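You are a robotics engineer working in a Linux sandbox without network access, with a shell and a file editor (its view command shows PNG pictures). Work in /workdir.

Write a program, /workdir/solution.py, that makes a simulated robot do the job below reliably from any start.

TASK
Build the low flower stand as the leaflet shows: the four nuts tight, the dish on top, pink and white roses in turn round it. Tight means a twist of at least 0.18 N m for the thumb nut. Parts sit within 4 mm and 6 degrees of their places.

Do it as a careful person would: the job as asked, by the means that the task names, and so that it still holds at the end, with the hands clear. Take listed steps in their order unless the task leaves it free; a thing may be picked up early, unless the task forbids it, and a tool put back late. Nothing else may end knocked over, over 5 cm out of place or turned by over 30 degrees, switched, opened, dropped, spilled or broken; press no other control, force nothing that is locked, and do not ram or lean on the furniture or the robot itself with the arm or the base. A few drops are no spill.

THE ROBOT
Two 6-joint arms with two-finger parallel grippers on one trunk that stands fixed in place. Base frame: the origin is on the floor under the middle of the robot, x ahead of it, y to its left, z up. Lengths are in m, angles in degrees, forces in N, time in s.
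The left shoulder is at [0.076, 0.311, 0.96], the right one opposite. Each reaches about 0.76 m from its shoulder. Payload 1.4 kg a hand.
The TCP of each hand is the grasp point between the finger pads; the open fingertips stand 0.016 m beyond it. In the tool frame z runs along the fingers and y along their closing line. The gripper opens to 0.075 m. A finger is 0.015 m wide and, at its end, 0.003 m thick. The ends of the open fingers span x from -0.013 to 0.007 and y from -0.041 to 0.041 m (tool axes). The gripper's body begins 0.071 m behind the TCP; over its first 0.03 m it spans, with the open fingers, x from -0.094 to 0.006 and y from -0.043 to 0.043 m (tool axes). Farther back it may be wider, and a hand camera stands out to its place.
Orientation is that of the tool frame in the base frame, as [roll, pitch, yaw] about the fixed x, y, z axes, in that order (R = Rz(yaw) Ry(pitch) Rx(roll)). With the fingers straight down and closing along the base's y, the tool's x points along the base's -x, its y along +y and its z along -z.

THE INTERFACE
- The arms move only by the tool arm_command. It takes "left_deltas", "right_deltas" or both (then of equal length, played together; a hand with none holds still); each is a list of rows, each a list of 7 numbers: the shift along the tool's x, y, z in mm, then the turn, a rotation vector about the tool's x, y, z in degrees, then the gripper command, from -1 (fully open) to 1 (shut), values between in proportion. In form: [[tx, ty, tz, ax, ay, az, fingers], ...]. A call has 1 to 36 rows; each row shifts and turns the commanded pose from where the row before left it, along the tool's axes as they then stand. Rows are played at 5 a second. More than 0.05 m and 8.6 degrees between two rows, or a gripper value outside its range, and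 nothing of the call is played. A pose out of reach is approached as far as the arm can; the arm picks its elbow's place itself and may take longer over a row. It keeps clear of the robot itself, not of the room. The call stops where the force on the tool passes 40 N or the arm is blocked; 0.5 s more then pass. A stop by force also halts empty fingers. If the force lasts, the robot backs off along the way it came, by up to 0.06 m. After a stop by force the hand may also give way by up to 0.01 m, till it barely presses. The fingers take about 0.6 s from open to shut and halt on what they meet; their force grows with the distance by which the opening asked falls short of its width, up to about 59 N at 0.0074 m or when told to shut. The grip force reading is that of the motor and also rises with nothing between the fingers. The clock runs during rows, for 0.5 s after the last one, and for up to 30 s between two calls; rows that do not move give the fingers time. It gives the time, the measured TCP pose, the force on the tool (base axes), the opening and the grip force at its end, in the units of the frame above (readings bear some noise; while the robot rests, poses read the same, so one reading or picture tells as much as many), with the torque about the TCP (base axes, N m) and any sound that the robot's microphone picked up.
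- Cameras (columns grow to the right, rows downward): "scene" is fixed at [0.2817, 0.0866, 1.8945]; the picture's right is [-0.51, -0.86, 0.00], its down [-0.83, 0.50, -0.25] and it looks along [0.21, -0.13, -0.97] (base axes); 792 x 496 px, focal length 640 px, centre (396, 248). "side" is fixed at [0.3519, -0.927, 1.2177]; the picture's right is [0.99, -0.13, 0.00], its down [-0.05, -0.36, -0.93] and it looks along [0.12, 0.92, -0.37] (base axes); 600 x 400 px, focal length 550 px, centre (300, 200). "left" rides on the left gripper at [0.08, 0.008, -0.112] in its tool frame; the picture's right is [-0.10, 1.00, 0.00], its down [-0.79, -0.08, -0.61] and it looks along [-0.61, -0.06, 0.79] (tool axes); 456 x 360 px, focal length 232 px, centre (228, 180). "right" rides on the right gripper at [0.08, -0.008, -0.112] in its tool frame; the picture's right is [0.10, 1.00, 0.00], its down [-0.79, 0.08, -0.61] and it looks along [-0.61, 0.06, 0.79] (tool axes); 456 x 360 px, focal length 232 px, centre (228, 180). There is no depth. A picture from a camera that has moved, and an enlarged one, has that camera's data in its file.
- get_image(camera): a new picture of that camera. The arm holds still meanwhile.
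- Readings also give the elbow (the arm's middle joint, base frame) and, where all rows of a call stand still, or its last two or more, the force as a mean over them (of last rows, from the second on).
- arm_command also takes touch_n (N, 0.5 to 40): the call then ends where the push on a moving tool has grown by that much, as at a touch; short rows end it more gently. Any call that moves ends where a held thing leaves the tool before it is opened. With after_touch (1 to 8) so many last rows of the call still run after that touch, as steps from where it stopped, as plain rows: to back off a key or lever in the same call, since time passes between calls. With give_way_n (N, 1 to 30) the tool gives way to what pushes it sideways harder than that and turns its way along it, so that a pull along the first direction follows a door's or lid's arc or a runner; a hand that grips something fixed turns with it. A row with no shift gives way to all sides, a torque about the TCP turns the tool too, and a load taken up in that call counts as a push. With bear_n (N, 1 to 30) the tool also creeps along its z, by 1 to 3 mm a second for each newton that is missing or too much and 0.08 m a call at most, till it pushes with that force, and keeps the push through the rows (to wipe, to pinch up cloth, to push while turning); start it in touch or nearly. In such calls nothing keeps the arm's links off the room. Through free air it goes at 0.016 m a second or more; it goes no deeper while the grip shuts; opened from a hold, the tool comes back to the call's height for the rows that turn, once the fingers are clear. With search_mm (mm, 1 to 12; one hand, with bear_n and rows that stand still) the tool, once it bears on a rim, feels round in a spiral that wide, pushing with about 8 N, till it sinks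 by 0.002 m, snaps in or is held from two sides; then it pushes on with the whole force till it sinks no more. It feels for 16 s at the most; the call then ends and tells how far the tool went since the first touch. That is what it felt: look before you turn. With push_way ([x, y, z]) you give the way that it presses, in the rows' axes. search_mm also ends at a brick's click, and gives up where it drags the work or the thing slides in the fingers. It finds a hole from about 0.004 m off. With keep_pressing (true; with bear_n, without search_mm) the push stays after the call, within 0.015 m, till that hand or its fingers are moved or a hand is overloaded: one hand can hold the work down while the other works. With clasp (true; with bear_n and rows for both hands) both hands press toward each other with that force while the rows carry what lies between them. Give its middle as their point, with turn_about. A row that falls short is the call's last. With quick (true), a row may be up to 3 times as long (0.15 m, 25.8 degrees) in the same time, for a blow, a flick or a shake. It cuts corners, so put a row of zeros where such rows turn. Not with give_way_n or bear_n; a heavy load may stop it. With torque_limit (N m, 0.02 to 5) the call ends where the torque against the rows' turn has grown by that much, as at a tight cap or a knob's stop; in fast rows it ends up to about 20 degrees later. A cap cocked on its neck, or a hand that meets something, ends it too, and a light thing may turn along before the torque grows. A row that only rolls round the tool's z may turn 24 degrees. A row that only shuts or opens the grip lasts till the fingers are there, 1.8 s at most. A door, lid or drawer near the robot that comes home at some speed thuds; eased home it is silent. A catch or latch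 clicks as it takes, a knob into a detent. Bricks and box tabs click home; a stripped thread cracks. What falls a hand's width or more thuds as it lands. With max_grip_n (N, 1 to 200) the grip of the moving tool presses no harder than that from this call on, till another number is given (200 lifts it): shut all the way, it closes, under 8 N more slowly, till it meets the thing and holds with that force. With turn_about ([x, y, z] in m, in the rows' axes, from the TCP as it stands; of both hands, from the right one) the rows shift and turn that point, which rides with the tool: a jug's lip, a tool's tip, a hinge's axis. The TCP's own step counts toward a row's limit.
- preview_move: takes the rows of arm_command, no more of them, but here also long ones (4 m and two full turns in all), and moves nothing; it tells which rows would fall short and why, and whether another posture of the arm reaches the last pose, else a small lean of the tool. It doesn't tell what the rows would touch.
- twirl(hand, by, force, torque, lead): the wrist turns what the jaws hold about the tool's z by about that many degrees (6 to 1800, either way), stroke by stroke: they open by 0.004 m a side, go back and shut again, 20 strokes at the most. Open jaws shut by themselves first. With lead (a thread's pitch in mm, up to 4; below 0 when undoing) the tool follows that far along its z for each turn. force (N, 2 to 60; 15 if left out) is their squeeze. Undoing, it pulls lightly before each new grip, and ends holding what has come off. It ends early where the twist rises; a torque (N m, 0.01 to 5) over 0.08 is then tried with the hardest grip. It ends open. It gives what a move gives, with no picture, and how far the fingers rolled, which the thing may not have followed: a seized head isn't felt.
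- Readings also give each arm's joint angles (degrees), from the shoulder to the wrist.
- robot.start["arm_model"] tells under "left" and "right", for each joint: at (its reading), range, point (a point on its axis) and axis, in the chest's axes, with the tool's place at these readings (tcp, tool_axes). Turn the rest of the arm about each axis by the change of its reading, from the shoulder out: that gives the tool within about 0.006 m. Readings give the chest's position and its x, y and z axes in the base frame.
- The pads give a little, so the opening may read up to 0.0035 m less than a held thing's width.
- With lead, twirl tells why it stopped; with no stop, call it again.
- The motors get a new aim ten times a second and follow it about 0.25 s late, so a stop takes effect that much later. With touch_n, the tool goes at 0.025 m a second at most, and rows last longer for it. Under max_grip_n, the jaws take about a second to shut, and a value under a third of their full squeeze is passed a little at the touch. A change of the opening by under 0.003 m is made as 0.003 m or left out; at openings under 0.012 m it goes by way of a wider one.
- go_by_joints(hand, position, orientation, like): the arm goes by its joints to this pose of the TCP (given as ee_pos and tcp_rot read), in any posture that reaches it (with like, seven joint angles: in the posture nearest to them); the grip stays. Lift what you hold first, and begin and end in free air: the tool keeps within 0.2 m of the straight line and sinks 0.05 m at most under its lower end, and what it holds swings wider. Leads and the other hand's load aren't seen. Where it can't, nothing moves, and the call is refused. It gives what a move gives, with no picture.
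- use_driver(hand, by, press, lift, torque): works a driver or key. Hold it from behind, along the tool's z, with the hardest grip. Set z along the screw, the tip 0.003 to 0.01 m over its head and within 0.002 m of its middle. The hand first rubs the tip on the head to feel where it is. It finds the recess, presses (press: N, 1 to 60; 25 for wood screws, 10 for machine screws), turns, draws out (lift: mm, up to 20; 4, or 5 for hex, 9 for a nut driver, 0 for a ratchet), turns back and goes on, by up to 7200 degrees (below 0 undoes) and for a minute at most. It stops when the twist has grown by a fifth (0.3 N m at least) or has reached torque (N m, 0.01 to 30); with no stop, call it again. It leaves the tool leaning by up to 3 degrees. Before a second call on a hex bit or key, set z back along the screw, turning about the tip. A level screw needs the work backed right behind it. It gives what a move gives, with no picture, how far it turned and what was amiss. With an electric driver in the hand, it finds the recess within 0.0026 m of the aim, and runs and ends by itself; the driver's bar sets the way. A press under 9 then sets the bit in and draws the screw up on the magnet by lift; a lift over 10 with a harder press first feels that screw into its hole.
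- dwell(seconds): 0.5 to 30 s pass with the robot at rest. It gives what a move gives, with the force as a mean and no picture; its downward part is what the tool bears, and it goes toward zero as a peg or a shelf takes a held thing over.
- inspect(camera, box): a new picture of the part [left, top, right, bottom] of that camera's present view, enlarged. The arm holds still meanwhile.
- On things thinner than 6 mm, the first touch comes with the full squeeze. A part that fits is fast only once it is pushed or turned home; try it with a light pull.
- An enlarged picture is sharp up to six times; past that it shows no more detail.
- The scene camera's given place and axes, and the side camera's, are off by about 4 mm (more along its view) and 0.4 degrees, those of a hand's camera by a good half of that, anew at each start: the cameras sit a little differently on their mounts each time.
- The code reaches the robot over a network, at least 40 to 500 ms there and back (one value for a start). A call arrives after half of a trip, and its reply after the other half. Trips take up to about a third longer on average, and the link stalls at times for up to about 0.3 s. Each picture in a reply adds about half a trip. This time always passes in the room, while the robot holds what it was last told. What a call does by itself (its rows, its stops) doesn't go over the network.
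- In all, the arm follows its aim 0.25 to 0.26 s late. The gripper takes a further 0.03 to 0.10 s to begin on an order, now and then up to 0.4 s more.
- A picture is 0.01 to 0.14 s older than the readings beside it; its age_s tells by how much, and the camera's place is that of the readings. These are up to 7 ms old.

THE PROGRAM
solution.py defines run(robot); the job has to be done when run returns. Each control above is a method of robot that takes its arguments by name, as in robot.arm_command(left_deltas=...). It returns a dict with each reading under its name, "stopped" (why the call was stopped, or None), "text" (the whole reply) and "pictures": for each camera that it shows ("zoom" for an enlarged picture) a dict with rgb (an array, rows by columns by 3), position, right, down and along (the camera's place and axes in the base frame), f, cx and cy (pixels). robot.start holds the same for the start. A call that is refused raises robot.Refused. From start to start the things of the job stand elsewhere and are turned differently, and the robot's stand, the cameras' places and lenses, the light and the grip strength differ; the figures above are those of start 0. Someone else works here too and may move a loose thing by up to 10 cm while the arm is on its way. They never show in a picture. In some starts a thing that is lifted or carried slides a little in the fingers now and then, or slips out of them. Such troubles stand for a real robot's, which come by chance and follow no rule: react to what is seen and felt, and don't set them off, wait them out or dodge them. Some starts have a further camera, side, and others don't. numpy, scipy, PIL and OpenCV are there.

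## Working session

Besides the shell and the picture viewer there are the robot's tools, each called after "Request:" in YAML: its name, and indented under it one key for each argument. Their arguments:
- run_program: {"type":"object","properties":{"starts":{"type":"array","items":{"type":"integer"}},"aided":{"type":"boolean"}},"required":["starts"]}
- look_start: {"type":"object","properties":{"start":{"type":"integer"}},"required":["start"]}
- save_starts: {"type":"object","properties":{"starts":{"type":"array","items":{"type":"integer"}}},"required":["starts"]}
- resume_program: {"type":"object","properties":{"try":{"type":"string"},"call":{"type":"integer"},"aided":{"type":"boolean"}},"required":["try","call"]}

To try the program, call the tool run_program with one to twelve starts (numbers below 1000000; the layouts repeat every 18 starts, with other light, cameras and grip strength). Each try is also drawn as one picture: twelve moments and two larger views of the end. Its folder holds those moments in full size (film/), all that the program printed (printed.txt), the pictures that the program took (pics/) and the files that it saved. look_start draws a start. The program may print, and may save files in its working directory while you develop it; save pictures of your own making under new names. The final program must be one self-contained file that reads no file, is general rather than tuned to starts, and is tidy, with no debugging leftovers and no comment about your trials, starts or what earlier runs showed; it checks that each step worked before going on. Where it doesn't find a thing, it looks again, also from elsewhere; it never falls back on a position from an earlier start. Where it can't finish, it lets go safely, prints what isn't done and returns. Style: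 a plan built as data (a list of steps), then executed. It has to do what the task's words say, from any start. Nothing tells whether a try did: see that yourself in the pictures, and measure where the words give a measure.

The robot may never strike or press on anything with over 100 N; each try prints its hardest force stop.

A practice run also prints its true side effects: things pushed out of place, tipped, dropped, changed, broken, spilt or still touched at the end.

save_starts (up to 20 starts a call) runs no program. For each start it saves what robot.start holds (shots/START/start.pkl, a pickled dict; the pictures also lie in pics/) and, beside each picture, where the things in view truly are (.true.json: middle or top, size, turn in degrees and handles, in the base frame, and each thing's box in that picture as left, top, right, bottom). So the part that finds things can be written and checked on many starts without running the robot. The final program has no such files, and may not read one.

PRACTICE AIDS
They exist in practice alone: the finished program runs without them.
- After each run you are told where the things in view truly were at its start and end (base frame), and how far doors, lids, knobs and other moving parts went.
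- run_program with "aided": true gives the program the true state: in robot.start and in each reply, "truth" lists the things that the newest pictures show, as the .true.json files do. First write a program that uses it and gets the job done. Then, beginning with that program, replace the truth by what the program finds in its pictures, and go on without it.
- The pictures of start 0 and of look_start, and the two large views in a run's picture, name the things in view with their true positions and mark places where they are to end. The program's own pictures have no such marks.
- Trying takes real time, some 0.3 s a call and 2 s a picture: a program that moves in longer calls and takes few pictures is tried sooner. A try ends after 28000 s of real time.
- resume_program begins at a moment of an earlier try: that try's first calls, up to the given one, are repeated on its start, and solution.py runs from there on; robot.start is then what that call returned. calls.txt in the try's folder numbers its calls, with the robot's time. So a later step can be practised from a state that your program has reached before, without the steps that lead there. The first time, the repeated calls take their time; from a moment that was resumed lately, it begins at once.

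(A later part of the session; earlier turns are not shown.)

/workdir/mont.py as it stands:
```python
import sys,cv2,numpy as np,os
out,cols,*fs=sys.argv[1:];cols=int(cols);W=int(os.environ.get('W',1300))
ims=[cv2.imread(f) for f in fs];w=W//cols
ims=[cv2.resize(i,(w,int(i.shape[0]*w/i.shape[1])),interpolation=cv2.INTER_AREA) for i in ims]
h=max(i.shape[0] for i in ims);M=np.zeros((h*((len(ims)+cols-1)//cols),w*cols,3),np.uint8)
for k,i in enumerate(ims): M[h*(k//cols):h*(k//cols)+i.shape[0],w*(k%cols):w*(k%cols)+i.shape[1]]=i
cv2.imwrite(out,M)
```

Request:
run_program:
  starts: [41,42,43,44,45,46,47,48,49,50,51,52]

```text
start 41: the program ran to its end; ended at 341 s after 236 calls; force stops 0; side effects: none; picture: runs/029_start41/film.png
truly, at the start (base frame, m): gilt post middle [0.689, 0.189, 0.84], turned -90.0 degrees; gilt post middle [0.635, 0.188, 0.84], turned -90.0 degrees; gilt post middle [0.581, 0.188, 0.84], turned -90.0 degrees; gilt post middle [0.527, 0.187, 0.84], turned -90.0 degrees; gilt top plate middle [0.694, 0.347, 0.751], turned -77.0 degrees; flower dish middle [0.711, -0.245, 0.792], turned -102.0 degrees; pink silk rose middle [0.518, -0.159, 0.776], turned -108.0 degrees; white silk rose middle [0.461, -0.141, 0.776], turned -108.0 degrees; pink silk rose middle [0.5, -0.216, 0.776], turned -108.0 degrees; white silk rose middle [0.443, -0.198, 0.776], turned -108.0 degrees; pink silk rose middle [0.482, -0.273, 0.776], turned -108.0 degrees; white silk rose middle [0.425, -0.255, 0.776], turned -108.0 degrees; pink silk rose middle [0.464, -0.33, 0.776], turned -108.0 degrees; white silk rose middle [0.406, -0.312, 0.776], turned -108.0 degrees; thumb nut middle [0.404, 0.195, 0.751], turned -113.0 degrees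; thumb nut middle [0.478, 0.38, 0.751], turned -85.0 degrees
truly, at the end (base frame, m): gilt post middle [0.689, 0.189, 0.84], turned -90.0 degrees; gilt post middle [0.635, 0.188, 0.84], turned -90.0 degrees; gilt post middle [0.581, 0.188, 0.84], turned -90.0 degrees; gilt post middle [0.517, 0.53, 0.746], turned -90.0 degrees; gilt top plate middle [0.694, 0.347, 0.751], turned -77.0 degrees; flower dish middle [0.711, -0.245, 0.792], turned -102.0 degrees; pink silk rose middle [0.518, -0.159, 0.776], turned -108.0 degrees; white silk rose middle [0.461, -0.141, 0.776], turned -108.0 degrees; pink silk rose middle [0.5, -0.216, 0.776], turned -108.0 degrees; white silk rose middle [0.443, -0.198, 0.776], turned -108.0 degrees; pink silk rose middle [0.482, -0.273, 0.776], turned -108.0 degrees; white silk rose middle [0.425, -0.255, 0.776], turned -108.0 degrees; pink silk rose middle [0.464, -0.33, 0.776], turned -108.0 degrees; white silk rose middle [0.406, -0.312, 0.776], turned -108.0 degrees; thumb nut middle [0.404, 0.195, 0.751], turned -113.0 degrees; thumb nut middle [0.478, 0.38, 0.751], turned -85.0 degrees
Trouble: the post is not seen in the fingers
Trouble: the post is not seen in the fingers
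Trouble: the post is not seen in the fingers
Trouble: the post is not where it was
Trouble: no arm can bring a post to its place
Trouble: no arm can bring a post to its place
FAILED post 1

start 42: the program ran to its end; ended at 596 s after 304 calls; force stops 0; side effects: none; picture: runs/029_start42/film.png
truly, at the start (base frame, m): gilt post middle [0.545, 0.179, 0.84], turned -82.0 degrees; gilt post middle [0.491, 0.172, 0.84], turned -82.0 degrees; gilt post middle [0.438, 0.164, 0.84], turned -82.0 degrees; gilt post middle [0.384, 0.157, 0.84], turned -82.0 degrees; gilt top plate middle [0.709, 0.259, 0.751], turned -86.0 degrees; flower dish middle [0.662, -0.231, 0.792], turned -94.0 degrees; pink silk rose middle [0.443, -0.151, 0.776], turned -74.0 degrees; white silk rose middle [0.385, -0.168, 0.776], turned -74.0 degrees; pink silk rose middle [0.459, -0.209, 0.776], turned -74.0 degrees; white silk rose middle [0.401, -0.225, 0.776], turned -74.0 degrees; pink silk rose middle [0.475, -0.267, 0.776], turned -74.0 degrees; white silk rose middle [0.418, -0.283, 0.776], turned -74.0 degrees; pink silk rose middle [0.492, -0.324, 0.776], turned -74.0 degrees; white silk rose middle [0.434, -0.341, 0.776], turned -74.0 degrees; thumb nut middle [0.426, 0.308, 0.751], turned -68.0 degrees; thumb nut middle [0.532, 0.375, 0.751], turned -59.0 degrees
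truly, at the end (base frame, m): gilt post middle [0.545, 0.179, 0.84], turned -82.0 degrees; gilt post middle [0.491, 0.172, 0.84], turned -82.0 degrees; gilt post middle [0.438, 0.164, 0.84], turned -82.0 degrees; gilt post middle [0.408, 0.4, 0.746], turned 90.0 degrees; gilt top plate middle [0.709, 0.259, 0.751], turned -86.0 degrees; flower dish middle [0.662, -0.231, 0.792], turned -94.0 degrees; pink silk rose middle [0.443, -0.151, 0.776], turned -74.0 degrees; white silk rose middle [0.385, -0.168, 0.776], turned -74.0 degrees; pink silk rose middle [0.459, -0.209, 0.776], turned -74.0 degrees; white silk rose middle [0.401, -0.225, 0.776], turned -74.0 degrees; pink silk rose middle [0.475, -0.267, 0.776], turned -74.0 degrees; white silk rose middle [0.418, -0.283, 0.776], turned -74.0 degrees; pink silk rose middle [0.492, -0.324, 0.776], turned -74.0 degrees; white silk rose middle [0.434, -0.341, 0.776], turned -74.0 degrees; thumb nut middle [0.426, 0.308, 0.751], turned -68.0 degrees; thumb nut middle [0.532, 0.375, 0.751], turned -59.0 degrees
Trouble: the post is not seen in the fingers
Trouble: the post is not seen in the fingers
Trouble: the post is not seen in the fingers
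Trouble: the post does not go into its socket
Trouble: the post is not seen in the fingers
Trouble: the post does not go into its socket
FAILED post 1

start 43: the program ran to its end; ended at 407 s after 245 calls; force stops 0; side effects: none; picture: runs/029_start43/film.png
truly, at the start (base frame, m): gilt post middle [0.68, 0.14, 0.84], turned -101.0 degrees; gilt post middle [0.627, 0.15, 0.84], turned -101.0 degrees; gilt post middle [0.574, 0.16, 0.84], turned -101.0 degrees; gilt post middle [0.521, 0.17, 0.84], turned -101.0 degrees; gilt top plate middle [0.642, 0.337, 0.751], turned -102.0 degrees; flower dish middle [0.647, -0.213, 0.792], turned -88.0 degrees; pink silk rose middle [0.513, -0.196, 0.776], turned -101.0 degrees; white silk rose middle [0.454, -0.185, 0.776], turned -101.0 degrees; pink silk rose middle [0.501, -0.255, 0.776], turned -101.0 degrees; white silk rose middle [0.442, -0.244, 0.776], turned -101.0 degrees; pink silk rose middle [0.489, -0.314, 0.776], turned -101.0 degrees; white silk rose middle [0.43, -0.302, 0.776], turned -101.0 degrees; pink silk rose middle [0.477, -0.373, 0.776], turned -101.0 degrees; white silk rose middle [0.419, -0.361, 0.776], turned -101.0 degrees; thumb nut middle [0.396, 0.231, 0.751], turned -111.0 degrees; thumb nut middle [0.417, 0.356, 0.751], turned -59.0 degrees
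truly, at the end (base frame, m): gilt post middle [0.68, 0.14, 0.84], turned -101.0 degrees; gilt post middle [0.627, 0.15, 0.84], turned -101.0 degrees; gilt post middle [0.574, 0.16, 0.84], turned -101.0 degrees; gilt post middle [0.426, 0.387, 0.746], turned -177.0 degrees; gilt top plate middle [0.642, 0.337, 0.751], turned -102.0 degrees; flower dish middle [0.647, -0.213, 0.792], turned -88.0 degrees; pink silk rose middle [0.513, -0.196, 0.776], turned -101.0 degrees; white silk rose middle [0.454, -0.185, 0.776], turned -101.0 degrees; pink silk rose middle [0.501, -0.255, 0.776], turned -101.0 degrees; white silk rose middle [0.442, -0.244, 0.776], turned -101.0 degrees; pink silk rose middle [0.489, -0.314, 0.776], turned -101.0 degrees; white silk rose middle [0.43, -0.302, 0.776], turned -101.0 degrees; pink silk rose middle [0.477, -0.373, 0.776], turned -101.0 degrees; white silk rose middle [0.419, -0.361, 0.776], turned -101.0 degrees; thumb nut middle [0.396, 0.231, 0.751], turned -111.0 degrees; thumb nut middle [0.408, 0.356, 0.751], turned -58.0 degrees
Trouble: the post is not seen in the fingers
Trouble: the stand is not where it was
Trouble: the stand is not where it was
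Trouble: the post is not between the fingers
Trouble: the stand is not where it was
Trouble: the stand is not where it was
FAILED post 1

start 44: the program ran to its end; ended at 431 s after 295 calls; force stops 0; side effects: frame post is still touched; picture: runs/029_start44/film.png
truly, at the start (base frame, m): gilt post middle [0.62, 0.134, 0.84], turned -98.0 degrees; gilt post middle [0.567, 0.141, 0.84], turned -98.0 degrees; gilt post middle [0.513, 0.148, 0.84], turned -98.0 degrees; gilt post middle [0.46, 0.156, 0.84], turned -98.0 degrees; gilt top plate middle [0.649, 0.316, 0.751], turned -89.0 degrees; flower dish middle [0.635, -0.187, 0.792], turned -93.0 degrees; pink silk rose middle [0.508, -0.174, 0.776], turned -106.0 degrees; white silk rose middle [0.45, -0.157, 0.776], turned -106.0 degrees; pink silk rose middle [0.491, -0.232, 0.776], turned -106.0 degrees; white silk rose middle [0.434, -0.215, 0.776], turned -106.0 degrees; pink silk rose middle [0.474, -0.289, 0.776], turned -106.0 degrees; white silk rose middle [0.417, -0.273, 0.776], turned -106.0 degrees; pink silk rose middle [0.458, -0.347, 0.776], turned -106.0 degrees; white silk rose middle [0.4, -0.33, 0.776], turned -106.0 degrees; thumb nut middle [0.366, 0.313, 0.751], turned -83.0 degrees; thumb nut middle [0.446, 0.32, 0.751], turned -118.0 degrees
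truly, at the end (base frame, m): gilt post middle [0.62, 0.134, 0.84], turned -98.0 degrees; gilt post middle [0.567, 0.141, 0.84], turned -98.0 degrees; gilt post middle [0.513, 0.148, 0.84], turned -98.0 degrees; gilt post middle [0.531, 0.087, 1.15], turned -86.0 degrees; gilt top plate middle [0.649, 0.316, 0.751], turned -89.0 degrees; flower dish middle [0.635, -0.187, 0.792], turned -93.0 degrees; pink silk rose middle [0.508, -0.174, 0.776], turned -106.0 degrees; white silk rose middle [0.45, -0.157, 0.776], turned -106.0 degrees; pink silk rose middle [0.491, -0.232, 0.776], turned -106.0 degrees; white silk rose middle [0.434, -0.215, 0.776], turned -106.0 degrees; pink silk rose middle [0.474, -0.289, 0.776], turned -106.0 degrees; white silk rose middle [0.417, -0.273, 0.776], turned -106.0 degrees; pink silk rose middle [0.458, -0.347, 0.776], turned -106.0 degrees; white silk rose middle [0.4, -0.33, 0.776], turned -106.0 degrees; thumb nut middle [0.366, 0.313, 0.751], turned -83.0 degrees; thumb nut middle [0.446, 0.32, 0.751], turned -118.0 degrees
Trouble: the stand is not where it was
Trouble: the stand is not where it was
Trouble: the post is not seen in the fingers
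Trouble: the post is not seen in the fingers
Trouble: the stand is not where it was
Trouble: the post is not seen in the fingers
FAILED post 1
Trouble: no arm can bring a post to its place
Trouble: no arm can bring a post to its place
Trouble: no arm can bring a post to its place
Trouble: no arm can bring a post to its place
Trouble: no arm can bring a post to its place
Trouble: no arm can bring a post to its place

start 45: the program ran to its end; ended at 438 s after 328 calls; force stops 0; side effects: none; picture: runs/029_start45/film.png
truly, at the start (base frame, m): gilt post middle [0.615, 0.141, 0.84], turned -88.0 degrees; gilt post middle [0.561, 0.139, 0.84], turned -88.0 degrees; gilt post middle [0.507, 0.136, 0.84], turned -88.0 degrees; gilt post middle [0.453, 0.134, 0.84], turned -88.0 degrees; gilt top plate middle [0.669, 0.277, 0.751], turned -93.0 degrees; flower dish middle [0.638, -0.238, 0.792], turned -74.0 degrees; pink silk rose middle [0.443, -0.156, 0.776], turned -84.0 degrees; white silk rose middle [0.383, -0.163, 0.776], turned -84.0 degrees; pink silk rose middle [0.449, -0.216, 0.776], turned -84.0 degrees; white silk rose middle [0.39, -0.222, 0.776], turned -84.0 degrees; pink silk rose middle [0.456, -0.275, 0.776], turned -84.0 degrees; white silk rose middle [0.396, -0.282, 0.776], turned -84.0 degrees; pink silk rose middle [0.462, -0.335, 0.776], turned -84.0 degrees; white silk rose middle [0.403, -0.342, 0.776], turned -84.0 degrees; thumb nut middle [0.413, 0.228, 0.751], turned -111.0 degrees; thumb nut middle [0.374, 0.376, 0.751], turned -106.0 degrees
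truly, at the end (base frame, m): gilt post middle [0.615, 0.141, 0.84], turned -88.0 degrees; gilt post middle [0.561, 0.139, 0.84], turned -88.0 degrees; gilt post middle [0.507, 0.136, 0.84], turned -88.0 degrees; gilt post middle [0.482, 0.386, 0.746], turned 178.0 degrees; gilt top plate middle [0.669, 0.277, 0.751], turned -93.0 degrees; flower dish middle [0.638, -0.238, 0.792], turned -74.0 degrees; pink silk rose middle [0.443, -0.156, 0.776], turned -84.0 degrees; white silk rose middle [0.383, -0.163, 0.776], turned -84.0 degrees; pink silk rose middle [0.449, -0.216, 0.776], turned -84.0 degrees; white silk rose middle [0.39, -0.222, 0.776], turned -84.0 degrees; pink silk rose middle [0.456, -0.275, 0.776], turned -84.0 degrees; white silk rose middle [0.396, -0.282, 0.776], turned -84.0 degrees; pink silk rose middle [0.462, -0.335, 0.776], turned -84.0 degrees; white silk rose middle [0.403, -0.342, 0.776], turned -84.0 degrees; thumb nut middle [0.413, 0.228, 0.751], turned -111.0 degrees; thumb nut middle [0.374, 0.377, 0.751], turned -105.0 degrees
Trouble: the post is not seen in the fingers
Trouble: the post is not seen in the fingers
Trouble: the post is not seen in the fingers
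Trouble: the post is not where it was
Trouble: the post has slipped out of the fingers
Trouble: the post lies badly in the fingers
FAILED post 1

start 46: the program ran to its end; ended at 673 s after 401 calls; force stops 0; side effects: none; picture: runs/029_start46/film.png
truly, at the start (base frame, m): gilt post middle [0.599, 0.153, 0.84], turned -91.0 degrees; gilt post middle [0.545, 0.155, 0.84], turned -91.0 degrees; gilt post middle [0.491, 0.156, 0.84], turned -91.0 degrees; gilt post middle [0.437, 0.157, 0.84], turned -91.0 degrees; gilt top plate middle [0.693, 0.354, 0.751], turned -90.0 degrees; flower dish middle [0.636, -0.25, 0.792], turned -92.0 degrees; pink silk rose middle [0.512, -0.15, 0.776], turned -89.0 degrees; white silk rose middle [0.452, -0.151, 0.776], turned -89.0 degrees; pink silk rose middle [0.513, -0.21, 0.776], turned -89.0 degrees; white silk rose middle [0.453, -0.211, 0.776], turned -89.0 degrees; pink silk rose middle [0.514, -0.27, 0.776], turned -89.0 degrees; white silk rose middle [0.454, -0.271, 0.776], turned -89.0 degrees; pink silk rose middle [0.515, -0.33, 0.776], turned -89.0 degrees; white silk rose middle [0.455, -0.331, 0.776], turned -89.0 degrees; thumb nut middle [0.55, 0.225, 0.751], turned -90.0 degrees; thumb nut middle [0.508, 0.398, 0.751], turned -126.0 degrees
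truly, at the end (base frame, m): gilt post middle [0.599, 0.153, 0.84], turned -91.0 degrees; gilt post middle [0.545, 0.155, 0.84], turned -91.0 degrees; gilt post middle [0.411, 0.545, 0.746], turned -90.0 degrees; gilt post middle [0.605, -0.055, 0.836], turned -84.0 degrees; gilt top plate middle [0.693, 0.354, 0.751], turned -90.0 degrees; flower dish middle [0.636, -0.25, 0.792], turned -92.0 degrees; pink silk rose middle [0.512, -0.15, 0.776], turned -89.0 degrees; white silk rose middle [0.452, -0.151, 0.776], turned -89.0 degrees; pink silk rose middle [0.513, -0.21, 0.776], turned -89.0 degrees; white silk rose middle [0.453, -0.211, 0.776], turned -89.0 degrees; pink silk rose middle [0.514, -0.27, 0.776], turned -89.0 degrees; white silk rose middle [0.454, -0.271, 0.776], turned -89.0 degrees; pink silk rose middle [0.515, -0.33, 0.776], turned -89.0 degrees; white silk rose middle [0.455, -0.331, 0.776], turned -89.0 degrees; thumb nut middle [0.55, 0.225, 0.751], turned -90.0 degrees; thumb nut middle [0.508, 0.398, 0.751], turned -126.0 degrees
Trouble: the post does not go into its socket
Trouble: the post is not seen in the fingers
Trouble: the post is not seen in the fingers
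Trouble: the post is not seen in the fingers
Trouble: the post is not seen in the fingers
Trouble: the post is not seen in the fingers
Trouble: the post is not seen in the fingers
Trouble: the post has slipped out of the fingers
Trouble: the stand is not where it was
FAILED post 2

start 47: the program ran to its end; ended at 598 s after 334 calls; force stops 0; side effects: none; picture: runs/029_start47/film.png
truly, at the start (base frame, m): gilt post middle [0.554, 0.175, 0.84], turned -76.0 degrees; gilt post middle [0.501, 0.162, 0.84], turned -76.0 degrees; gilt post middle [0.449, 0.149, 0.84], turned -76.0 degrees; gilt post middle [0.396, 0.136, 0.84], turned -76.0 degrees; gilt top plate middle [0.687, 0.334, 0.751], turned -106.0 degrees; flower dish middle [0.638, -0.204, 0.792], turned -96.0 degrees; pink silk rose middle [0.471, -0.183, 0.776], turned -82.0 degrees; white silk rose middle [0.412, -0.191, 0.776], turned -82.0 degrees; pink silk rose middle [0.479, -0.243, 0.776], turned -82.0 degrees; white silk rose middle [0.419, -0.251, 0.776], turned -82.0 degrees; pink silk rose middle [0.487, -0.302, 0.776], turned -82.0 degrees; white silk rose middle [0.427, -0.31, 0.776], turned -82.0 degrees; pink silk rose middle [0.495, -0.362, 0.776], turned -82.0 degrees; white silk rose middle [0.435, -0.37, 0.776], turned -82.0 degrees; thumb nut middle [0.47, 0.254, 0.751], turned -111.0 degrees; thumb nut middle [0.399, 0.347, 0.751], turned -87.0 degrees
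truly, at the end (base frame, m): gilt post middle [0.554, 0.175, 0.84], turned -76.0 degrees; gilt post middle [0.501, 0.162, 0.84], turned -76.0 degrees; gilt post middle [0.449, 0.149, 0.84], turned -76.0 degrees; gilt post middle [0.419, 0.437, 0.746], turned 179.0 degrees; gilt top plate middle [0.687, 0.334, 0.751], turned -106.0 degrees; flower dish middle [0.638, -0.204, 0.792], turned -96.0 degrees; pink silk rose middle [0.471, -0.183, 0.776], turned -82.0 degrees; white silk rose middle [0.412, -0.191, 0.776], turned -82.0 degrees; pink silk rose middle [0.479, -0.243, 0.776], turned -82.0 degrees; white silk rose middle [0.419, -0.251, 0.776], turned -82.0 degrees; pink silk rose middle [0.487, -0.302, 0.776], turned -82.0 degrees; white silk rose middle [0.427, -0.31, 0.776], turned -82.0 degrees; pink silk rose middle [0.495, -0.362, 0.776], turned -82.0 degrees; white silk rose middle [0.435, -0.37, 0.776], turned -82.0 degrees; thumb nut middle [0.47, 0.254, 0.751], turned -111.0 degrees; thumb nut middle [0.398, 0.346, 0.751], turned -86.0 degrees
Trouble: the post does not go into its socket
Trouble: the post is not seen in the fingers
Trouble: the post is not seen in the fingers
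Trouble: the post is not seen in the fingers
Trouble: the post is not seen in the fingers
Trouble: the left arm finds no clear way
FAILED post 1

start 48: the program ran to its end; ended at 514 s after 363 calls; force stops 0; side effects: none; picture: runs/029_start48/film.png
truly, at the start (base frame, m): gilt post middle [0.633, 0.186, 0.84], turned -91.0 degrees; gilt post middle [0.579, 0.187, 0.84], turned -91.0 degrees; gilt post middle [0.525, 0.188, 0.84], turned -91.0 degrees; gilt post middle [0.471, 0.189, 0.84], turned -91.0 degrees; gilt top plate middle [0.64, 0.335, 0.751], turned -95.0 degrees; flower dish middle [0.634, -0.228, 0.792], turned -86.0 degrees; pink silk rose middle [0.479, -0.163, 0.776], turned -101.0 degrees; white silk rose middle [0.42, -0.151, 0.776], turned -101.0 degrees; pink silk rose middle [0.468, -0.222, 0.776], turned -101.0 degrees; white silk rose middle [0.409, -0.21, 0.776], turned -101.0 degrees; pink silk rose middle [0.456, -0.281, 0.776], turned -101.0 degrees; white silk rose middle [0.397, -0.269, 0.776], turned -101.0 degrees; pink silk rose middle [0.445, -0.34, 0.776], turned -101.0 degrees; white silk rose middle [0.386, -0.328, 0.776], turned -101.0 degrees; thumb nut middle [0.399, 0.328, 0.751], turned -120.0 degrees; thumb nut middle [0.462, 0.369, 0.751], turned -92.0 degrees
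truly, at the end (base frame, m): gilt post middle [0.633, 0.186, 0.84], turned -91.0 degrees; gilt post middle [0.579, 0.187, 0.84], turned -91.0 degrees; gilt post middle [0.525, 0.188, 0.84], turned -91.0 degrees; gilt post middle [0.406, 0.427, 0.746], turned 10.0 degrees; gilt top plate middle [0.64, 0.335, 0.751], turned -95.0 degrees; flower dish middle [0.634, -0.228, 0.792], turned -86.0 degrees; pink silk rose middle [0.479, -0.163, 0.776], turned -101.0 degrees; white silk rose middle [0.42, -0.151, 0.776], turned -101.0 degrees; pink silk rose middle [0.468, -0.222, 0.776], turned -101.0 degrees; white silk rose middle [0.409, -0.21, 0.776], turned -101.0 degrees; pink silk rose middle [0.456, -0.281, 0.776], turned -101.0 degrees; white silk rose middle [0.397, -0.269, 0.776], turned -101.0 degrees; pink silk rose middle [0.445, -0.34, 0.776], turned -101.0 degrees; white silk rose middle [0.386, -0.328, 0.776], turned -101.0 degrees; thumb nut middle [0.399, 0.328, 0.751], turned -120.0 degrees; thumb nut middle [0.463, 0.369, 0.751], turned -91.0 degrees
Trouble: the post is not seen in the fingers
Trouble: the post is not seen in the fingers
Trouble: the post lies badly in the fingers
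Trouble: the post does not go into its socket
Trouble: the post is not seen in the fingers
Trouble: the post is not seen in the fingers
FAILED post 1

start 49: the program ran to its end; ended at 735 s after 421 calls; force stops 0; side effects: none; picture: runs/029_start49/film.png
truly, at the start (base frame, m): gilt post middle [0.636, 0.161, 0.84], turned -99.0 degrees; gilt post middle [0.583, 0.17, 0.84], turned -99.0 degrees; gilt post middle [0.529, 0.179, 0.84], turned -99.0 degrees; gilt post middle [0.476, 0.188, 0.84], turned -99.0 degrees; gilt top plate middle [0.639, 0.336, 0.751], turned -89.0 degrees; flower dish middle [0.624, -0.233, 0.792], turned -101.0 degrees; pink silk rose middle [0.473, -0.154, 0.776], turned -100.0 degrees; white silk rose middle [0.414, -0.143, 0.776], turned -100.0 degrees; pink silk rose middle [0.463, -0.213, 0.776], turned -100.0 degrees; white silk rose middle [0.404, -0.202, 0.776], turned -100.0 degrees; pink silk rose middle [0.452, -0.272, 0.776], turned -100.0 degrees; white silk rose middle [0.393, -0.261, 0.776], turned -100.0 degrees; pink silk rose middle [0.442, -0.331, 0.776], turned -100.0 degrees; white silk rose middle [0.383, -0.321, 0.776], turned -100.0 degrees; thumb nut middle [0.371, 0.261, 0.751], turned -122.0 degrees; thumb nut middle [0.494, 0.408, 0.751], turned -102.0 degrees
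truly, at the end (base frame, m): gilt post middle [0.636, 0.161, 0.84], turned -99.0 degrees; gilt post middle [0.583, 0.17, 0.84], turned -99.0 degrees; gilt post middle [0.606, -0.066, 0.836], turned 179.0 degrees; gilt post middle [0.415, 0.497, 0.746], turned 177.0 degrees; gilt top plate middle [0.639, 0.336, 0.751], turned -89.0 degrees; flower dish middle [0.624, -0.233, 0.792], turned -101.0 degrees; pink silk rose middle [0.473, -0.154, 0.776], turned -100.0 degrees; white silk rose middle [0.414, -0.143, 0.776], turned -100.0 degrees; pink silk rose middle [0.463, -0.213, 0.776], turned -100.0 degrees; white silk rose middle [0.404, -0.202, 0.776], turned -100.0 degrees; pink silk rose middle [0.452, -0.272, 0.776], turned -100.0 degrees; white silk rose middle [0.393, -0.261, 0.776], turned -100.0 degrees; pink silk rose middle [0.442, -0.331, 0.776], turned -100.0 degrees; white silk rose middle [0.383, -0.321, 0.776], turned -100.0 degrees; thumb nut middle [0.371, 0.261, 0.751], turned -122.0 degrees; thumb nut middle [0.494, 0.408, 0.751], turned -102.0 degrees
Trouble: the post is not seen in the fingers
Trouble: the post is not seen in the fingers
Trouble: the post is not between the fingers
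Trouble: the post is not where it was
Trouble: the post is not between the fingers
Trouble: the post is not seen in the fingers
Trouble: the post does not go into its socket
Trouble: the post is not seen in the fingers
FAILED post 2

start 50: the program ran to its end; ended at 442 s after 294 calls; force stops 0; side effects: none; picture: runs/029_start50/film.png
truly, at the start (base frame, m): gilt post middle [0.527, 0.225, 0.84], turned -49.0 degrees; gilt post middle [0.487, 0.189, 0.84], turned -49.0 degrees; gilt post middle [0.446, 0.153, 0.84], turned -49.0 degrees; gilt post middle [0.405, 0.118, 0.84], turned -49.0 degrees; gilt top plate middle [0.436, 0.355, 0.751], turned -56.0 degrees; flower dish middle [0.727, -0.112, 0.792], turned -20.0 degrees; pink silk rose middle [0.528, -0.166, 0.776], turned -35.0 degrees; white silk rose middle [0.494, -0.215, 0.776], turned -35.0 degrees; pink silk rose middle [0.577, -0.2, 0.776], turned -35.0 degrees; white silk rose middle [0.543, -0.249, 0.776], turned -35.0 degrees; pink silk rose middle [0.627, -0.234, 0.776], turned -35.0 degrees; white silk rose middle [0.593, -0.283, 0.776], turned -35.0 degrees; pink silk rose middle [0.676, -0.268, 0.776], turned -35.0 degrees; white silk rose middle [0.642, -0.317, 0.776], turned -35.0 degrees; thumb nut middle [0.32, 0.114, 0.751], turned -40.0 degrees; thumb nut middle [0.252, 0.178, 0.751], turned -35.0 degrees
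truly, at the end (base frame, m): gilt post middle [0.527, 0.225, 0.84], turned -49.0 degrees; gilt post middle [0.309, 0.501, 0.746], turned 178.0 degrees; gilt post middle [0.446, 0.153, 0.84], turned -49.0 degrees; gilt post middle [0.405, 0.118, 0.84], turned -49.0 degrees; gilt top plate middle [0.436, 0.355, 0.751], turned -56.0 degrees; flower dish middle [0.727, -0.112, 0.792], turned -20.0 degrees; pink silk rose middle [0.528, -0.166, 0.776], turned -35.0 degrees; white silk rose middle [0.494, -0.215, 0.776], turned -35.0 degrees; pink silk rose middle [0.577, -0.2, 0.776], turned -35.0 degrees; white silk rose middle [0.543, -0.249, 0.776], turned -35.0 degrees; pink silk rose middle [0.627, -0.234, 0.776], turned -35.0 degrees; white silk rose middle [0.593, -0.283, 0.776], turned -35.0 degrees; pink silk rose middle [0.676, -0.268, 0.776], turned -35.0 degrees; white silk rose middle [0.642, -0.317, 0.776], turned -35.0 degrees; thumb nut middle [0.32, 0.114, 0.751], turned -40.0 degrees; thumb nut middle [0.252, 0.178, 0.751], turned -35.0 degrees
Trouble: the post is not seen in the fingers
Trouble: the post is not seen in the fingers
Trouble: the post is not seen in the fingers
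Trouble: the post is not seen in the fingers
Trouble: the post is not seen in the fingers
Trouble: the post is not seen in the fingers
FAILED post 1

start 51: the program ran to its end; ended at 426 s after 294 calls; force stops 0; side effects: frame post is still touched; picture: runs/029_start51/film.png
truly, at the start (base frame, m): gilt post middle [0.571, 0.155, 0.84], turned -86.0 degrees; gilt post middle [0.517, 0.151, 0.84], turned -86.0 degrees; gilt post middle [0.464, 0.147, 0.84], turned -86.0 degrees; gilt post middle [0.41, 0.143, 0.84], turned -86.0 degrees; gilt top plate middle [0.64, 0.329, 0.751], turned -79.0 degrees; flower dish middle [0.647, -0.246, 0.792], turned -93.0 degrees; pink silk rose middle [0.473, -0.131, 0.776], turned -83.0 degrees; white silk rose middle [0.413, -0.138, 0.776], turned -83.0 degrees; pink silk rose middle [0.48, -0.19, 0.776], turned -83.0 degrees; white silk rose middle [0.42, -0.197, 0.776], turned -83.0 degrees; pink silk rose middle [0.487, -0.25, 0.776], turned -83.0 degrees; white silk rose middle [0.428, -0.257, 0.776], turned -83.0 degrees; pink silk rose middle [0.494, -0.309, 0.776], turned -83.0 degrees; white silk rose middle [0.435, -0.317, 0.776], turned -83.0 degrees; thumb nut middle [0.363, 0.22, 0.751], turned -123.0 degrees; thumb nut middle [0.485, 0.395, 0.751], turned -58.0 degrees
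truly, at the end (base frame, m): gilt post middle [0.571, 0.155, 0.84], turned -86.0 degrees; gilt post middle [0.517, 0.151, 0.84], turned -86.0 degrees; gilt post middle [0.464, 0.147, 0.84], turned -86.0 degrees; gilt post middle [0.593, 0.06, 1.01], turned -89.0 degrees; gilt top plate middle [0.64, 0.329, 0.751], turned -79.0 degrees; flower dish middle [0.647, -0.246, 0.792], turned -93.0 degrees; pink silk rose middle [0.473, -0.131, 0.776], turned -83.0 degrees; white silk rose middle [0.413, -0.138, 0.776], turned -83.0 degrees; pink silk rose middle [0.48, -0.19, 0.776], turned -83.0 degrees; white silk rose middle [0.42, -0.197, 0.776], turned -83.0 degrees; pink silk rose middle [0.487, -0.25, 0.776], turned -83.0 degrees; white silk rose middle [0.428, -0.257, 0.776], turned -83.0 degrees; pink silk rose middle [0.494, -0.309, 0.776], turned -83.0 degrees; white silk rose middle [0.435, -0.317, 0.776], turned -83.0 degrees; thumb nut middle [0.363, 0.22, 0.751], turned -123.0 degrees; thumb nut middle [0.485, 0.395, 0.751], turned -58.0 degrees
Trouble: the post does not go into its socket
Trouble: the post does not go into its socket
Trouble: the post is not seen in the fingers
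Trouble: no arm can bring a post to its place
Trouble: the post is not seen in the fingers
Trouble: the post is not seen in the fingers
FAILED post 1
Trouble: no arm can bring a post to its place
Trouble: no arm can bring a post to its place
Trouble: no arm can bring a post to its place
Trouble: no arm can bring a post to its place
Trouble: no arm can bring a post to its place
Trouble: no arm can bring a post to its place

start 52: the program ran to its end; ended at 673 s after 426 calls; force stops 0; side effects: none; picture: runs/029_start52/film.png
truly, at the start (base frame, m): gilt post middle [0.701, 0.221, 0.84], turned -85.0 degrees; gilt post middle [0.647, 0.216, 0.84], turned -85.0 degrees; gilt post middle [0.594, 0.211, 0.84], turned -85.0 degrees; gilt post middle [0.54, 0.206, 0.84], turned -85.0 degrees; gilt top plate middle [0.648, 0.366, 0.751], turned -102.0 degrees; flower dish middle [0.65, -0.13, 0.792], turned -89.0 degrees; pink silk rose middle [0.495, -0.113, 0.776], turned -110.0 degrees; white silk rose middle [0.438, -0.092, 0.776], turned -110.0 degrees; pink silk rose middle [0.474, -0.169, 0.776], turned -110.0 degrees; white silk rose middle [0.417, -0.148, 0.776], turned -110.0 degrees; pink silk rose middle [0.453, -0.225, 0.776], turned -110.0 degrees; white silk rose middle [0.397, -0.204, 0.776], turned -110.0 degrees; pink silk rose middle [0.432, -0.281, 0.776], turned -110.0 degrees; white silk rose middle [0.376, -0.26, 0.776], turned -110.0 degrees; thumb nut middle [0.394, 0.371, 0.751], turned -127.0 degrees; thumb nut middle [0.458, 0.405, 0.751], turned -60.0 degrees
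truly, at the end (base frame, m): gilt post middle [0.701, 0.221, 0.84], turned -85.0 degrees; gilt post middle [0.647, 0.216, 0.84], turned -85.0 degrees; gilt post middle [0.594, 0.211, 0.84], turned -85.0 degrees; gilt post middle [0.347, -0.219, 0.767], turned -20.0 degrees; gilt top plate middle [0.648, 0.366, 0.751], turned -102.0 degrees; flower dish middle [0.65, -0.13, 0.792], turned -89.0 degrees; pink silk rose middle [0.495, -0.113, 0.776], turned -110.0 degrees; white silk rose middle [0.438, -0.092, 0.776], turned -110.0 degrees; pink silk rose middle [0.474, -0.169, 0.776], turned -110.0 degrees; white silk rose middle [0.417, -0.148, 0.776], turned -110.0 degrees; pink silk rose middle [0.454, -0.227, 0.776], turned -114.0 degrees; white silk rose middle [0.396, -0.202, 0.776], turned -114.0 degrees; pink silk rose middle [0.43, -0.282, 0.776], turned -110.0 degrees; white silk rose middle [0.376, -0.262, 0.776], turned -115.0 degrees; thumb nut middle [0.394, 0.371, 0.751], turned -127.0 degrees; thumb nut middle [0.458, 0.405, 0.751], turned -60.0 degrees
Trouble: the stand is not where it was
Trouble: the post is not seen in the fingers
Trouble: the post is not seen in the fingers
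Trouble: the post is not seen in the fingers
Trouble: the post does not go into its socket
Trouble: the post is not seen in the fingers
FAILED post 1
```

```bash
cd /workdir/runs; for s in 41 47; do echo == $s; sed -n '/fetch/,$p' 029_start$s/log.txt | cut -c1-190 | head -60; done; ls 029_start41 | head -50 | tr '\n' ' '
```

```text
== 41
[38 62] fetch post left 1.1 [0.53 0.2  0.75] 61
[40 65] route left 0 0.04 [30.   24.47]
[42 71] lock left 701 658 [ 1.61 -1.63 -0.34 -0.28  0.14 -0.4 ]
[42 71] look [('post rack', [(129, 126)], array([-1.16,  0.48, -0.  ,  0.  , -0.  , -0.26])), ('post', [(121, 115)], array([ 0.2 , -0.02, -0.  , -0.01,  0.22, -0.05]))]
[44 74] lock left 667 630 [ 0.34  0.05 -0.23 -0.07 -0.03 -0.1 ]
[44 74] look [('post rack', [(115, 89)], array([-0.79, -0.31, -0.  ,  0.  , -0.  , -0.13])), ('post', [(107, 103)], array([-0.17,  0.01,  0.  ,  0.05, -0.06,  0.17]))]
[45 76]    settle [ 1.22  0.25  1.51  0.08 -0.14 -0.06]
[45 76] settle miss [ 1.22  0.25  1.51  0.08 -0.14 -0.06] [0. 0. 0. 0. 0. 0.]
[46 77] shut 0.0112 51.2 [ 0.63  0.44  1.71  0.08 -0.14 -0.07]
[47 82] lifted 0.0112 50.6
[48 83] route left 0 0.04 [17.65 16.  ]
[49 86] watch -0.61 2.31
[49 86] route right 0 0 [30. 30.]
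[50 88] route right 0 0 [30. 30.]
[54 97] lock left 0 0 [0. 0. 0. 0. 0. 0.]
[54 97] lock left 0 0 [0. 0. 0. 0. 0. 0.]
[54 97] lock right 498 314 [ 0.4  -2.82  1.47  0.45 -0.49 -0.34]
[54 97] lock right 503 417 [ 2.48 -5.62  1.05  0.8  -0.32  0.4 ]
[54 97] look [('post', [(32, 21)], array([ 0.55, -0.13,  1.18,  1.34, -0.45, -0.27]))]
[55 97] lock right 476 399 [ 0.19  0.41 -0.08  0.03 -0.04  0.03]
[55 97]   slid? 54 59 [ 1.61  0.14 -0.75 -0.5   0.1  -0.45]
[55 97]   slid? 72 83 [  1.72   0.37 -40.59  -1.1    0.21  -0.09]
[55 97]   slid? 70 83 [  2.09   1.79 -40.79  -0.54   0.06  -0.09]
[55 97] SLID [  1.72   0.37 -40.59  -1.1    0.21  -0.09]
[57 97] lock left 0 0 [0. 0. 0. 0. 0. 0.]
[57 97] lock left 0 0 [0. 0. 0. 0. 0. 0.]
[57 97] lock right 450 366 [ 0.01  0.13  0.1   0.01 -0.02  0.03]
[57 97] look [('post', [(62, 37)], array([ 0.96,  0.34, -1.09, -0.99, -0.43, -1.93]))]
[58 102] watch 2.18 2.28
[60 102] lock left 0 0 [0. 0. 0. 0. 0. 0.]
[60 102] lock left 0 0 [0. 0. 0. 0. 0. 0.]
[60 102] lock right 440 342 [ 0.09  0.18  0.06  0.01 -0.    0.03]
[60 102] look [('post', [(63, 38)], array([-1.09,  1.96,  5.42,  0.13,  0.97,  2.83]))]
[61 102] lock right 513 404 [ 0.07  0.42 -0.28  0.04 -0.02  0.  ]
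[61 102]   slid? 67 79 [ 0.24  0.57 -0.38 -0.89  0.19 -0.14]
[61 102]   slid? 68 79 [ 0.24  0.66 -0.51 -1.02  0.23 -0.1 ]
[61 102]   slid? 69 87 [  0.06   1.59 -18.71  -3.18   0.82   0.28]
[62 107]    settle [ 0.22 -0.64  0.5  -0.03 -0.1   0.11]
[64 107] lock left 0 0 [0. 0. 0. 0. 0. 0.]
[64 107] lock left 0 0 [0. 0. 0. 0. 0. 0.]
[64 107] lock right 452 352 [ 0.08  0.26  0.14  0.01 -0.03  0.05]
[64 107] look [('post', [(75, 50)], array([ 0.51, -0.15, -0.09,  0.03,  0.11,  0.29]))]
[64 107] hover [-0.29 -0.49  0.58 -0.06 -0.21 -0.19] [0. 0. 0. 0. 0. 0.]
[65 114] entered [-23.6    4.69 -31.15   1.7    4.38  -0.74]
[68 117] lock left 0 0 [0. 0. 0. 0. 0. 0.]
[68 117] lock left 0 0 [0. 0. 0. 0. 0. 0.]
[68 117] lock right 499 428 [ 0.09  0.48  0.14  0.02 -0.05  0.07]
[68 117] look [('post', [(69, 37)], array([-0.9 ,  0.7 ,  1.76, -0.18, -0.08,  0.36]))]
[69 117] lock right 587 446 [ 0.07  0.43 -0.28  0.04 -0.03  0.  ]
[69 117]   slid? 44 81 [ 0.22  0.4  -0.04 -0.45 -0.13  0.59]
[69 117]   slid? 48 89 [ -1.73   0.8  -26.45  -0.81  -0.15  -0.06]
[69 117]   slid? 64 75 [ 1.75  3.46  6.5  -9.49  1.57 -3.25]
[69 117] SLID [ 1.75  3.46  6.5  -9.49  1.57 -3.25]
[71 117] lock left 0 0 [0. 0. 0. 0. 0. 0.]
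[71 117] lock left 0 0 [0. 0. 0. 0. 0. 0.]
[71 117] lock right 499 418 [ 0.06  0.23 -0.06  0.01 -0.02  0.02]
[71 117] look [('post', [(55, 44)], array([ 0.47, -0.87,  0.5 ,  0.04, -0.64, -4.97]))]
[72 124]    settle [-0.14  1.04 -0.93  0.2   0.22 -0.03]
[74 124] lock left 0 0 [0. 0. 0. 0. 0. 0.]
[74 124] lock left 0 0 [0. 0. 0. 0. 0. 0.]
== 47
[38 72] fetch post left 1.09 [0.4  0.14 0.75] 61
[40 76] route left 0.12 0 [30.   12.42]
[42 83] lock left 828 733 [ 2.56 -1.91  1.35 -0.27 -0.11 -0.5 ]
[42 83] look [('post rack', [(128, 122)], array([-1.8 , -0.19, -0.  ,  0.  ,  0.  , -0.26])), ('post', [(120, 109)], array([-0.4 , -0.11, -0.  ,  0.03, -0.35,  1.06]))]
[44 86] lock left 574 486 [-1.18 -1.33  0.54 -0.07  0.08 -0.49]
[44 86] look [('post rack', [(116, 115)], array([ 0.58,  0.32, -0.  ,  0.  ,  0.  ,  0.31])), ('post', [(111, 109)], array([ 0.77,  0.3 , -0.  ,  0.06,  0.64, -1.12]))]
[45 89]    settle [-0.14 -2.48  2.35 -0.22 -0.15 -0.13]
[46 92]    settle [ 1.79 -1.79  2.29 -0.28 -0.56 -0.04]
[47 95]    settle [0.03 0.14 0.18 0.08 0.13 0.14]
[47 95] settle miss [0.03 0.14 0.18 0.08 0.13 0.14] [-0.01 -0.03 -0.19  0.01  0.13 -0.02]
[48 97] shut 0.0112 56.7 [-0.18  0.13  0.2   0.08  0.13  0.13]
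[49 102] lifted 0.0112 57.0
[50 104] route left 0 0.04 [19.35 16.  ]
[51 107] watch -0.53 2.63
[51 107] route right 0 0 [30. 30.]
[52 109] route right 0 0 [30. 30.]
[56 118] lock left 0 0 [0. 0. 0. 0. 0. 0.]
[56 118] lock left 0 0 [0. 0. 0. 0. 0. 0.]
[56 118] lock right 543 440 [ 1.03 -2.34  2.27 -0.16 -0.54 -0.09]
[56 118] look [('post', [(34, 26)], array([ 0.22,  0.13,  2.68, -2.24,  0.62,  0.02]))]
[57 118] lock right 518 412 [ 0.23  0.58 -0.11  0.02  0.   -0.03]
[57 118]   slid? 53 58 [-0.07 -0.22 -0.3  -0.13 -0.36 -0.54]
[57 118]   slid? 60 72 [  0.2   -0.29 -24.52   0.41  -0.52  -0.73]
[57 118]   slid? 60 80 [  0.34  -0.11 -34.8    2.8   -1.1   -0.9 ]
[57 118] SLID [  0.2   -0.29 -24.52   0.41  -0.52  -0.73]
[59 118] lock left 0 0 [0. 0. 0. 0. 0. 0.]
[59 118] lock left 0 0 [0. 0. 0. 0. 0. 0.]
[59 118] lock right 544 477 [ 0.12 -0.11  0.22  0.01  0.01  0.02]
[59 118] look [('post', [(44, 26)], array([ 0.12, -0.5 ,  0.02,  0.21, -0.27,  0.5 ]))]
[60 124] watch 2.22 2.63
[62 124] lock left 0 0 [0. 0. 0. 0. 0. 0.]
[62 124] lock left 0 0 [0. 0. 0. 0. 0. 0.]
[62 124] lock right 516 459 [ 0.16  0.04  0.21  0.02 -0.01  0.04]
[62 124] look [('post', [(64, 45)], array([-0.93,  0.68,  4.44,  0.14,  0.39,  0.38]))]
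[63 124] lock right 539 421 [ 0.05  0.36 -0.06  0.01  0.02 -0.03]
[63 124]   slid? 55 68 [-0.16  0.15  0.26  0.09  0.14 -1.26]
[63 124]   slid? 58 75 [-0.2   0.1  -8.86 -0.12  0.18 -1.18]
[63 124]   slid? 57 75 [-0.36 -0.38 -8.81 -0.85  0.39 -1.15]
[64 130]    settle [-0.52  1.17 -1.66  0.31 -0.09  0.13]
[66 130] lock left 0 0 [0. 0. 0. 0. 0. 0.]
[66 130] lock left 0 0 [0. 0. 0. 0. 0. 0.]
[66 130] lock right 507 445 [ 0.21  0.15  0.19  0.02 -0.03  0.05]
[66 130] look [('post', [(76, 60)], array([ 0.7 , -0.71, -1.39,  0.2 , -0.08,  0.17]))]
[66 130] hover [-1.22  1.89 -0.26  0.11 -0.01 -0.04] [-0.01 -0.03 -0.19  0.01  0.13 -0.02]
[66 130]    settle [-1.22  1.89 -0.26  0.11 -0.01 -0.04]
[67 135]    settle [-0.38 -0.7   2.39 -0.1  -0.13 -0.1 ]
[69 135] lock left 0 0 [0. 0. 0. 0. 0. 0.]
[69 135] lock left 0 0 [0. 0. 0. 0. 0. 0.]
[69 135] lock right 494 425 [ 0.12  0.21  0.11  0.01 -0.02  0.03]
[69 135] look [('post', [(75, 66)], array([-0.37,  0.03,  1.63,  0.23, -0.16, -0.06]))]
[69 135] hover [-0.01 -0.73  0.77 -0.33  0.03 -0.05] [-0.05 -0.22 -0.11  0.03  0.11 -0.01]
[70 143] entered [-19.01   5.49 -24.5    1.63   3.56  -0.4 ]
[73 146] lock left 0 0 [0. 0. 0. 0. 0. 0.]
[73 146] lock left 0 0 [0. 0. 0. 0. 0. 0.]
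[73 146] lock right 531 465 [ 0.26  0.3   0.21  0.03 -0.05  0.08]
[73 146] look [('post', [(64, 51)], array([-1.46, -1.33, -0.43,  0.69,  0.09, -0.22]))]
[74 146] lock right 579 460 [ 0.    0.84 -0.03 -0.02  0.02 -0.07]
[74 146]   slid? 50 69 [ 0.24  0.1  -0.39 -0.15 -0.   -1.24]
[74 146]   slid? 50 69 [ 0.26  0.18 -0.46 -0.17 -0.   -1.22]
[74 146]   slid? 49 84 [ 0.57  1.98 -0.83 -0.88  0.16 -0.69]
calls.txt ck0.pkl ck227.pkl ck236.pkl ck28.pkl d001_fingers.jpg d002_fingers.jpg d003_survey.jpg d004_look.jpg d005_look.jpg d006_look.jpg d007_look.jpg d008_look.jpg d009_look.jpg d010_look.jpg d011_slid.jpg d012_look.jpg d013_look.jpg d014_look.jpg d015_look.jpg d016_slid.jpg d017_look.jpg d018_look.jpg d019_look.jpg d020_slid.jpg d021_look.jpg d022_look.jpg d023_look.jpg d024_slid.jpg d025_look.jpg d026_look.jpg d027_look.jpg d028_identify.jpg d029_identify.jpg d030_identify.jpg d031_identify.jpg d032_identify.jpg d033_identify.jpg d034_identify.jpg d035_look.jpg d036_identify.jpg d037_identify.jpg d038_identify.jpg d039_identify.jpg d040_identify.jpg d041_identify.jpg d042_identify.jpg d043_look.jpg d044_look.jpg d045_look.jpg 
```

```bash
cd /workdir/runs; ls 029_start41/pics | sed -n 20,50p | tr '\n' ' '; W=1700 python ../mont.py /tmp/m.png 2 029_start41/d010_look.jpg 029_start41/d011_slid.jpg 029_start47/d0*slid.jpg 2>&1 | tail -1; python - <<'EOF'
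import cv2;im=cv2.imread('/tmp/m.png');cv2.imwrite('/tmp/m.png',im[:1350]);print(im.shape)
EOF
```

```text
012_zoom.png 013_zoom.json 013_zoom.png 014_zoom.json 014_zoom.png 015_zoom.json 015_zoom.png 016_zoom.json 016_zoom.png 021_left.json 021_left.png 024_left.json 024_left.png 032_right.json 032_right.png 035_right.json 035_right.png 036_scene.json 036_scene.png 037_zoom.json 037_zoom.png 038_zoom.json 038_zoom.png 039_zoom.json 039_zoom.png 040_zoom.json 040_zoom.png 041_zoom.json 041_zoom.png 045_scene.json 045_scene.png (2013, 1700, 3)
```

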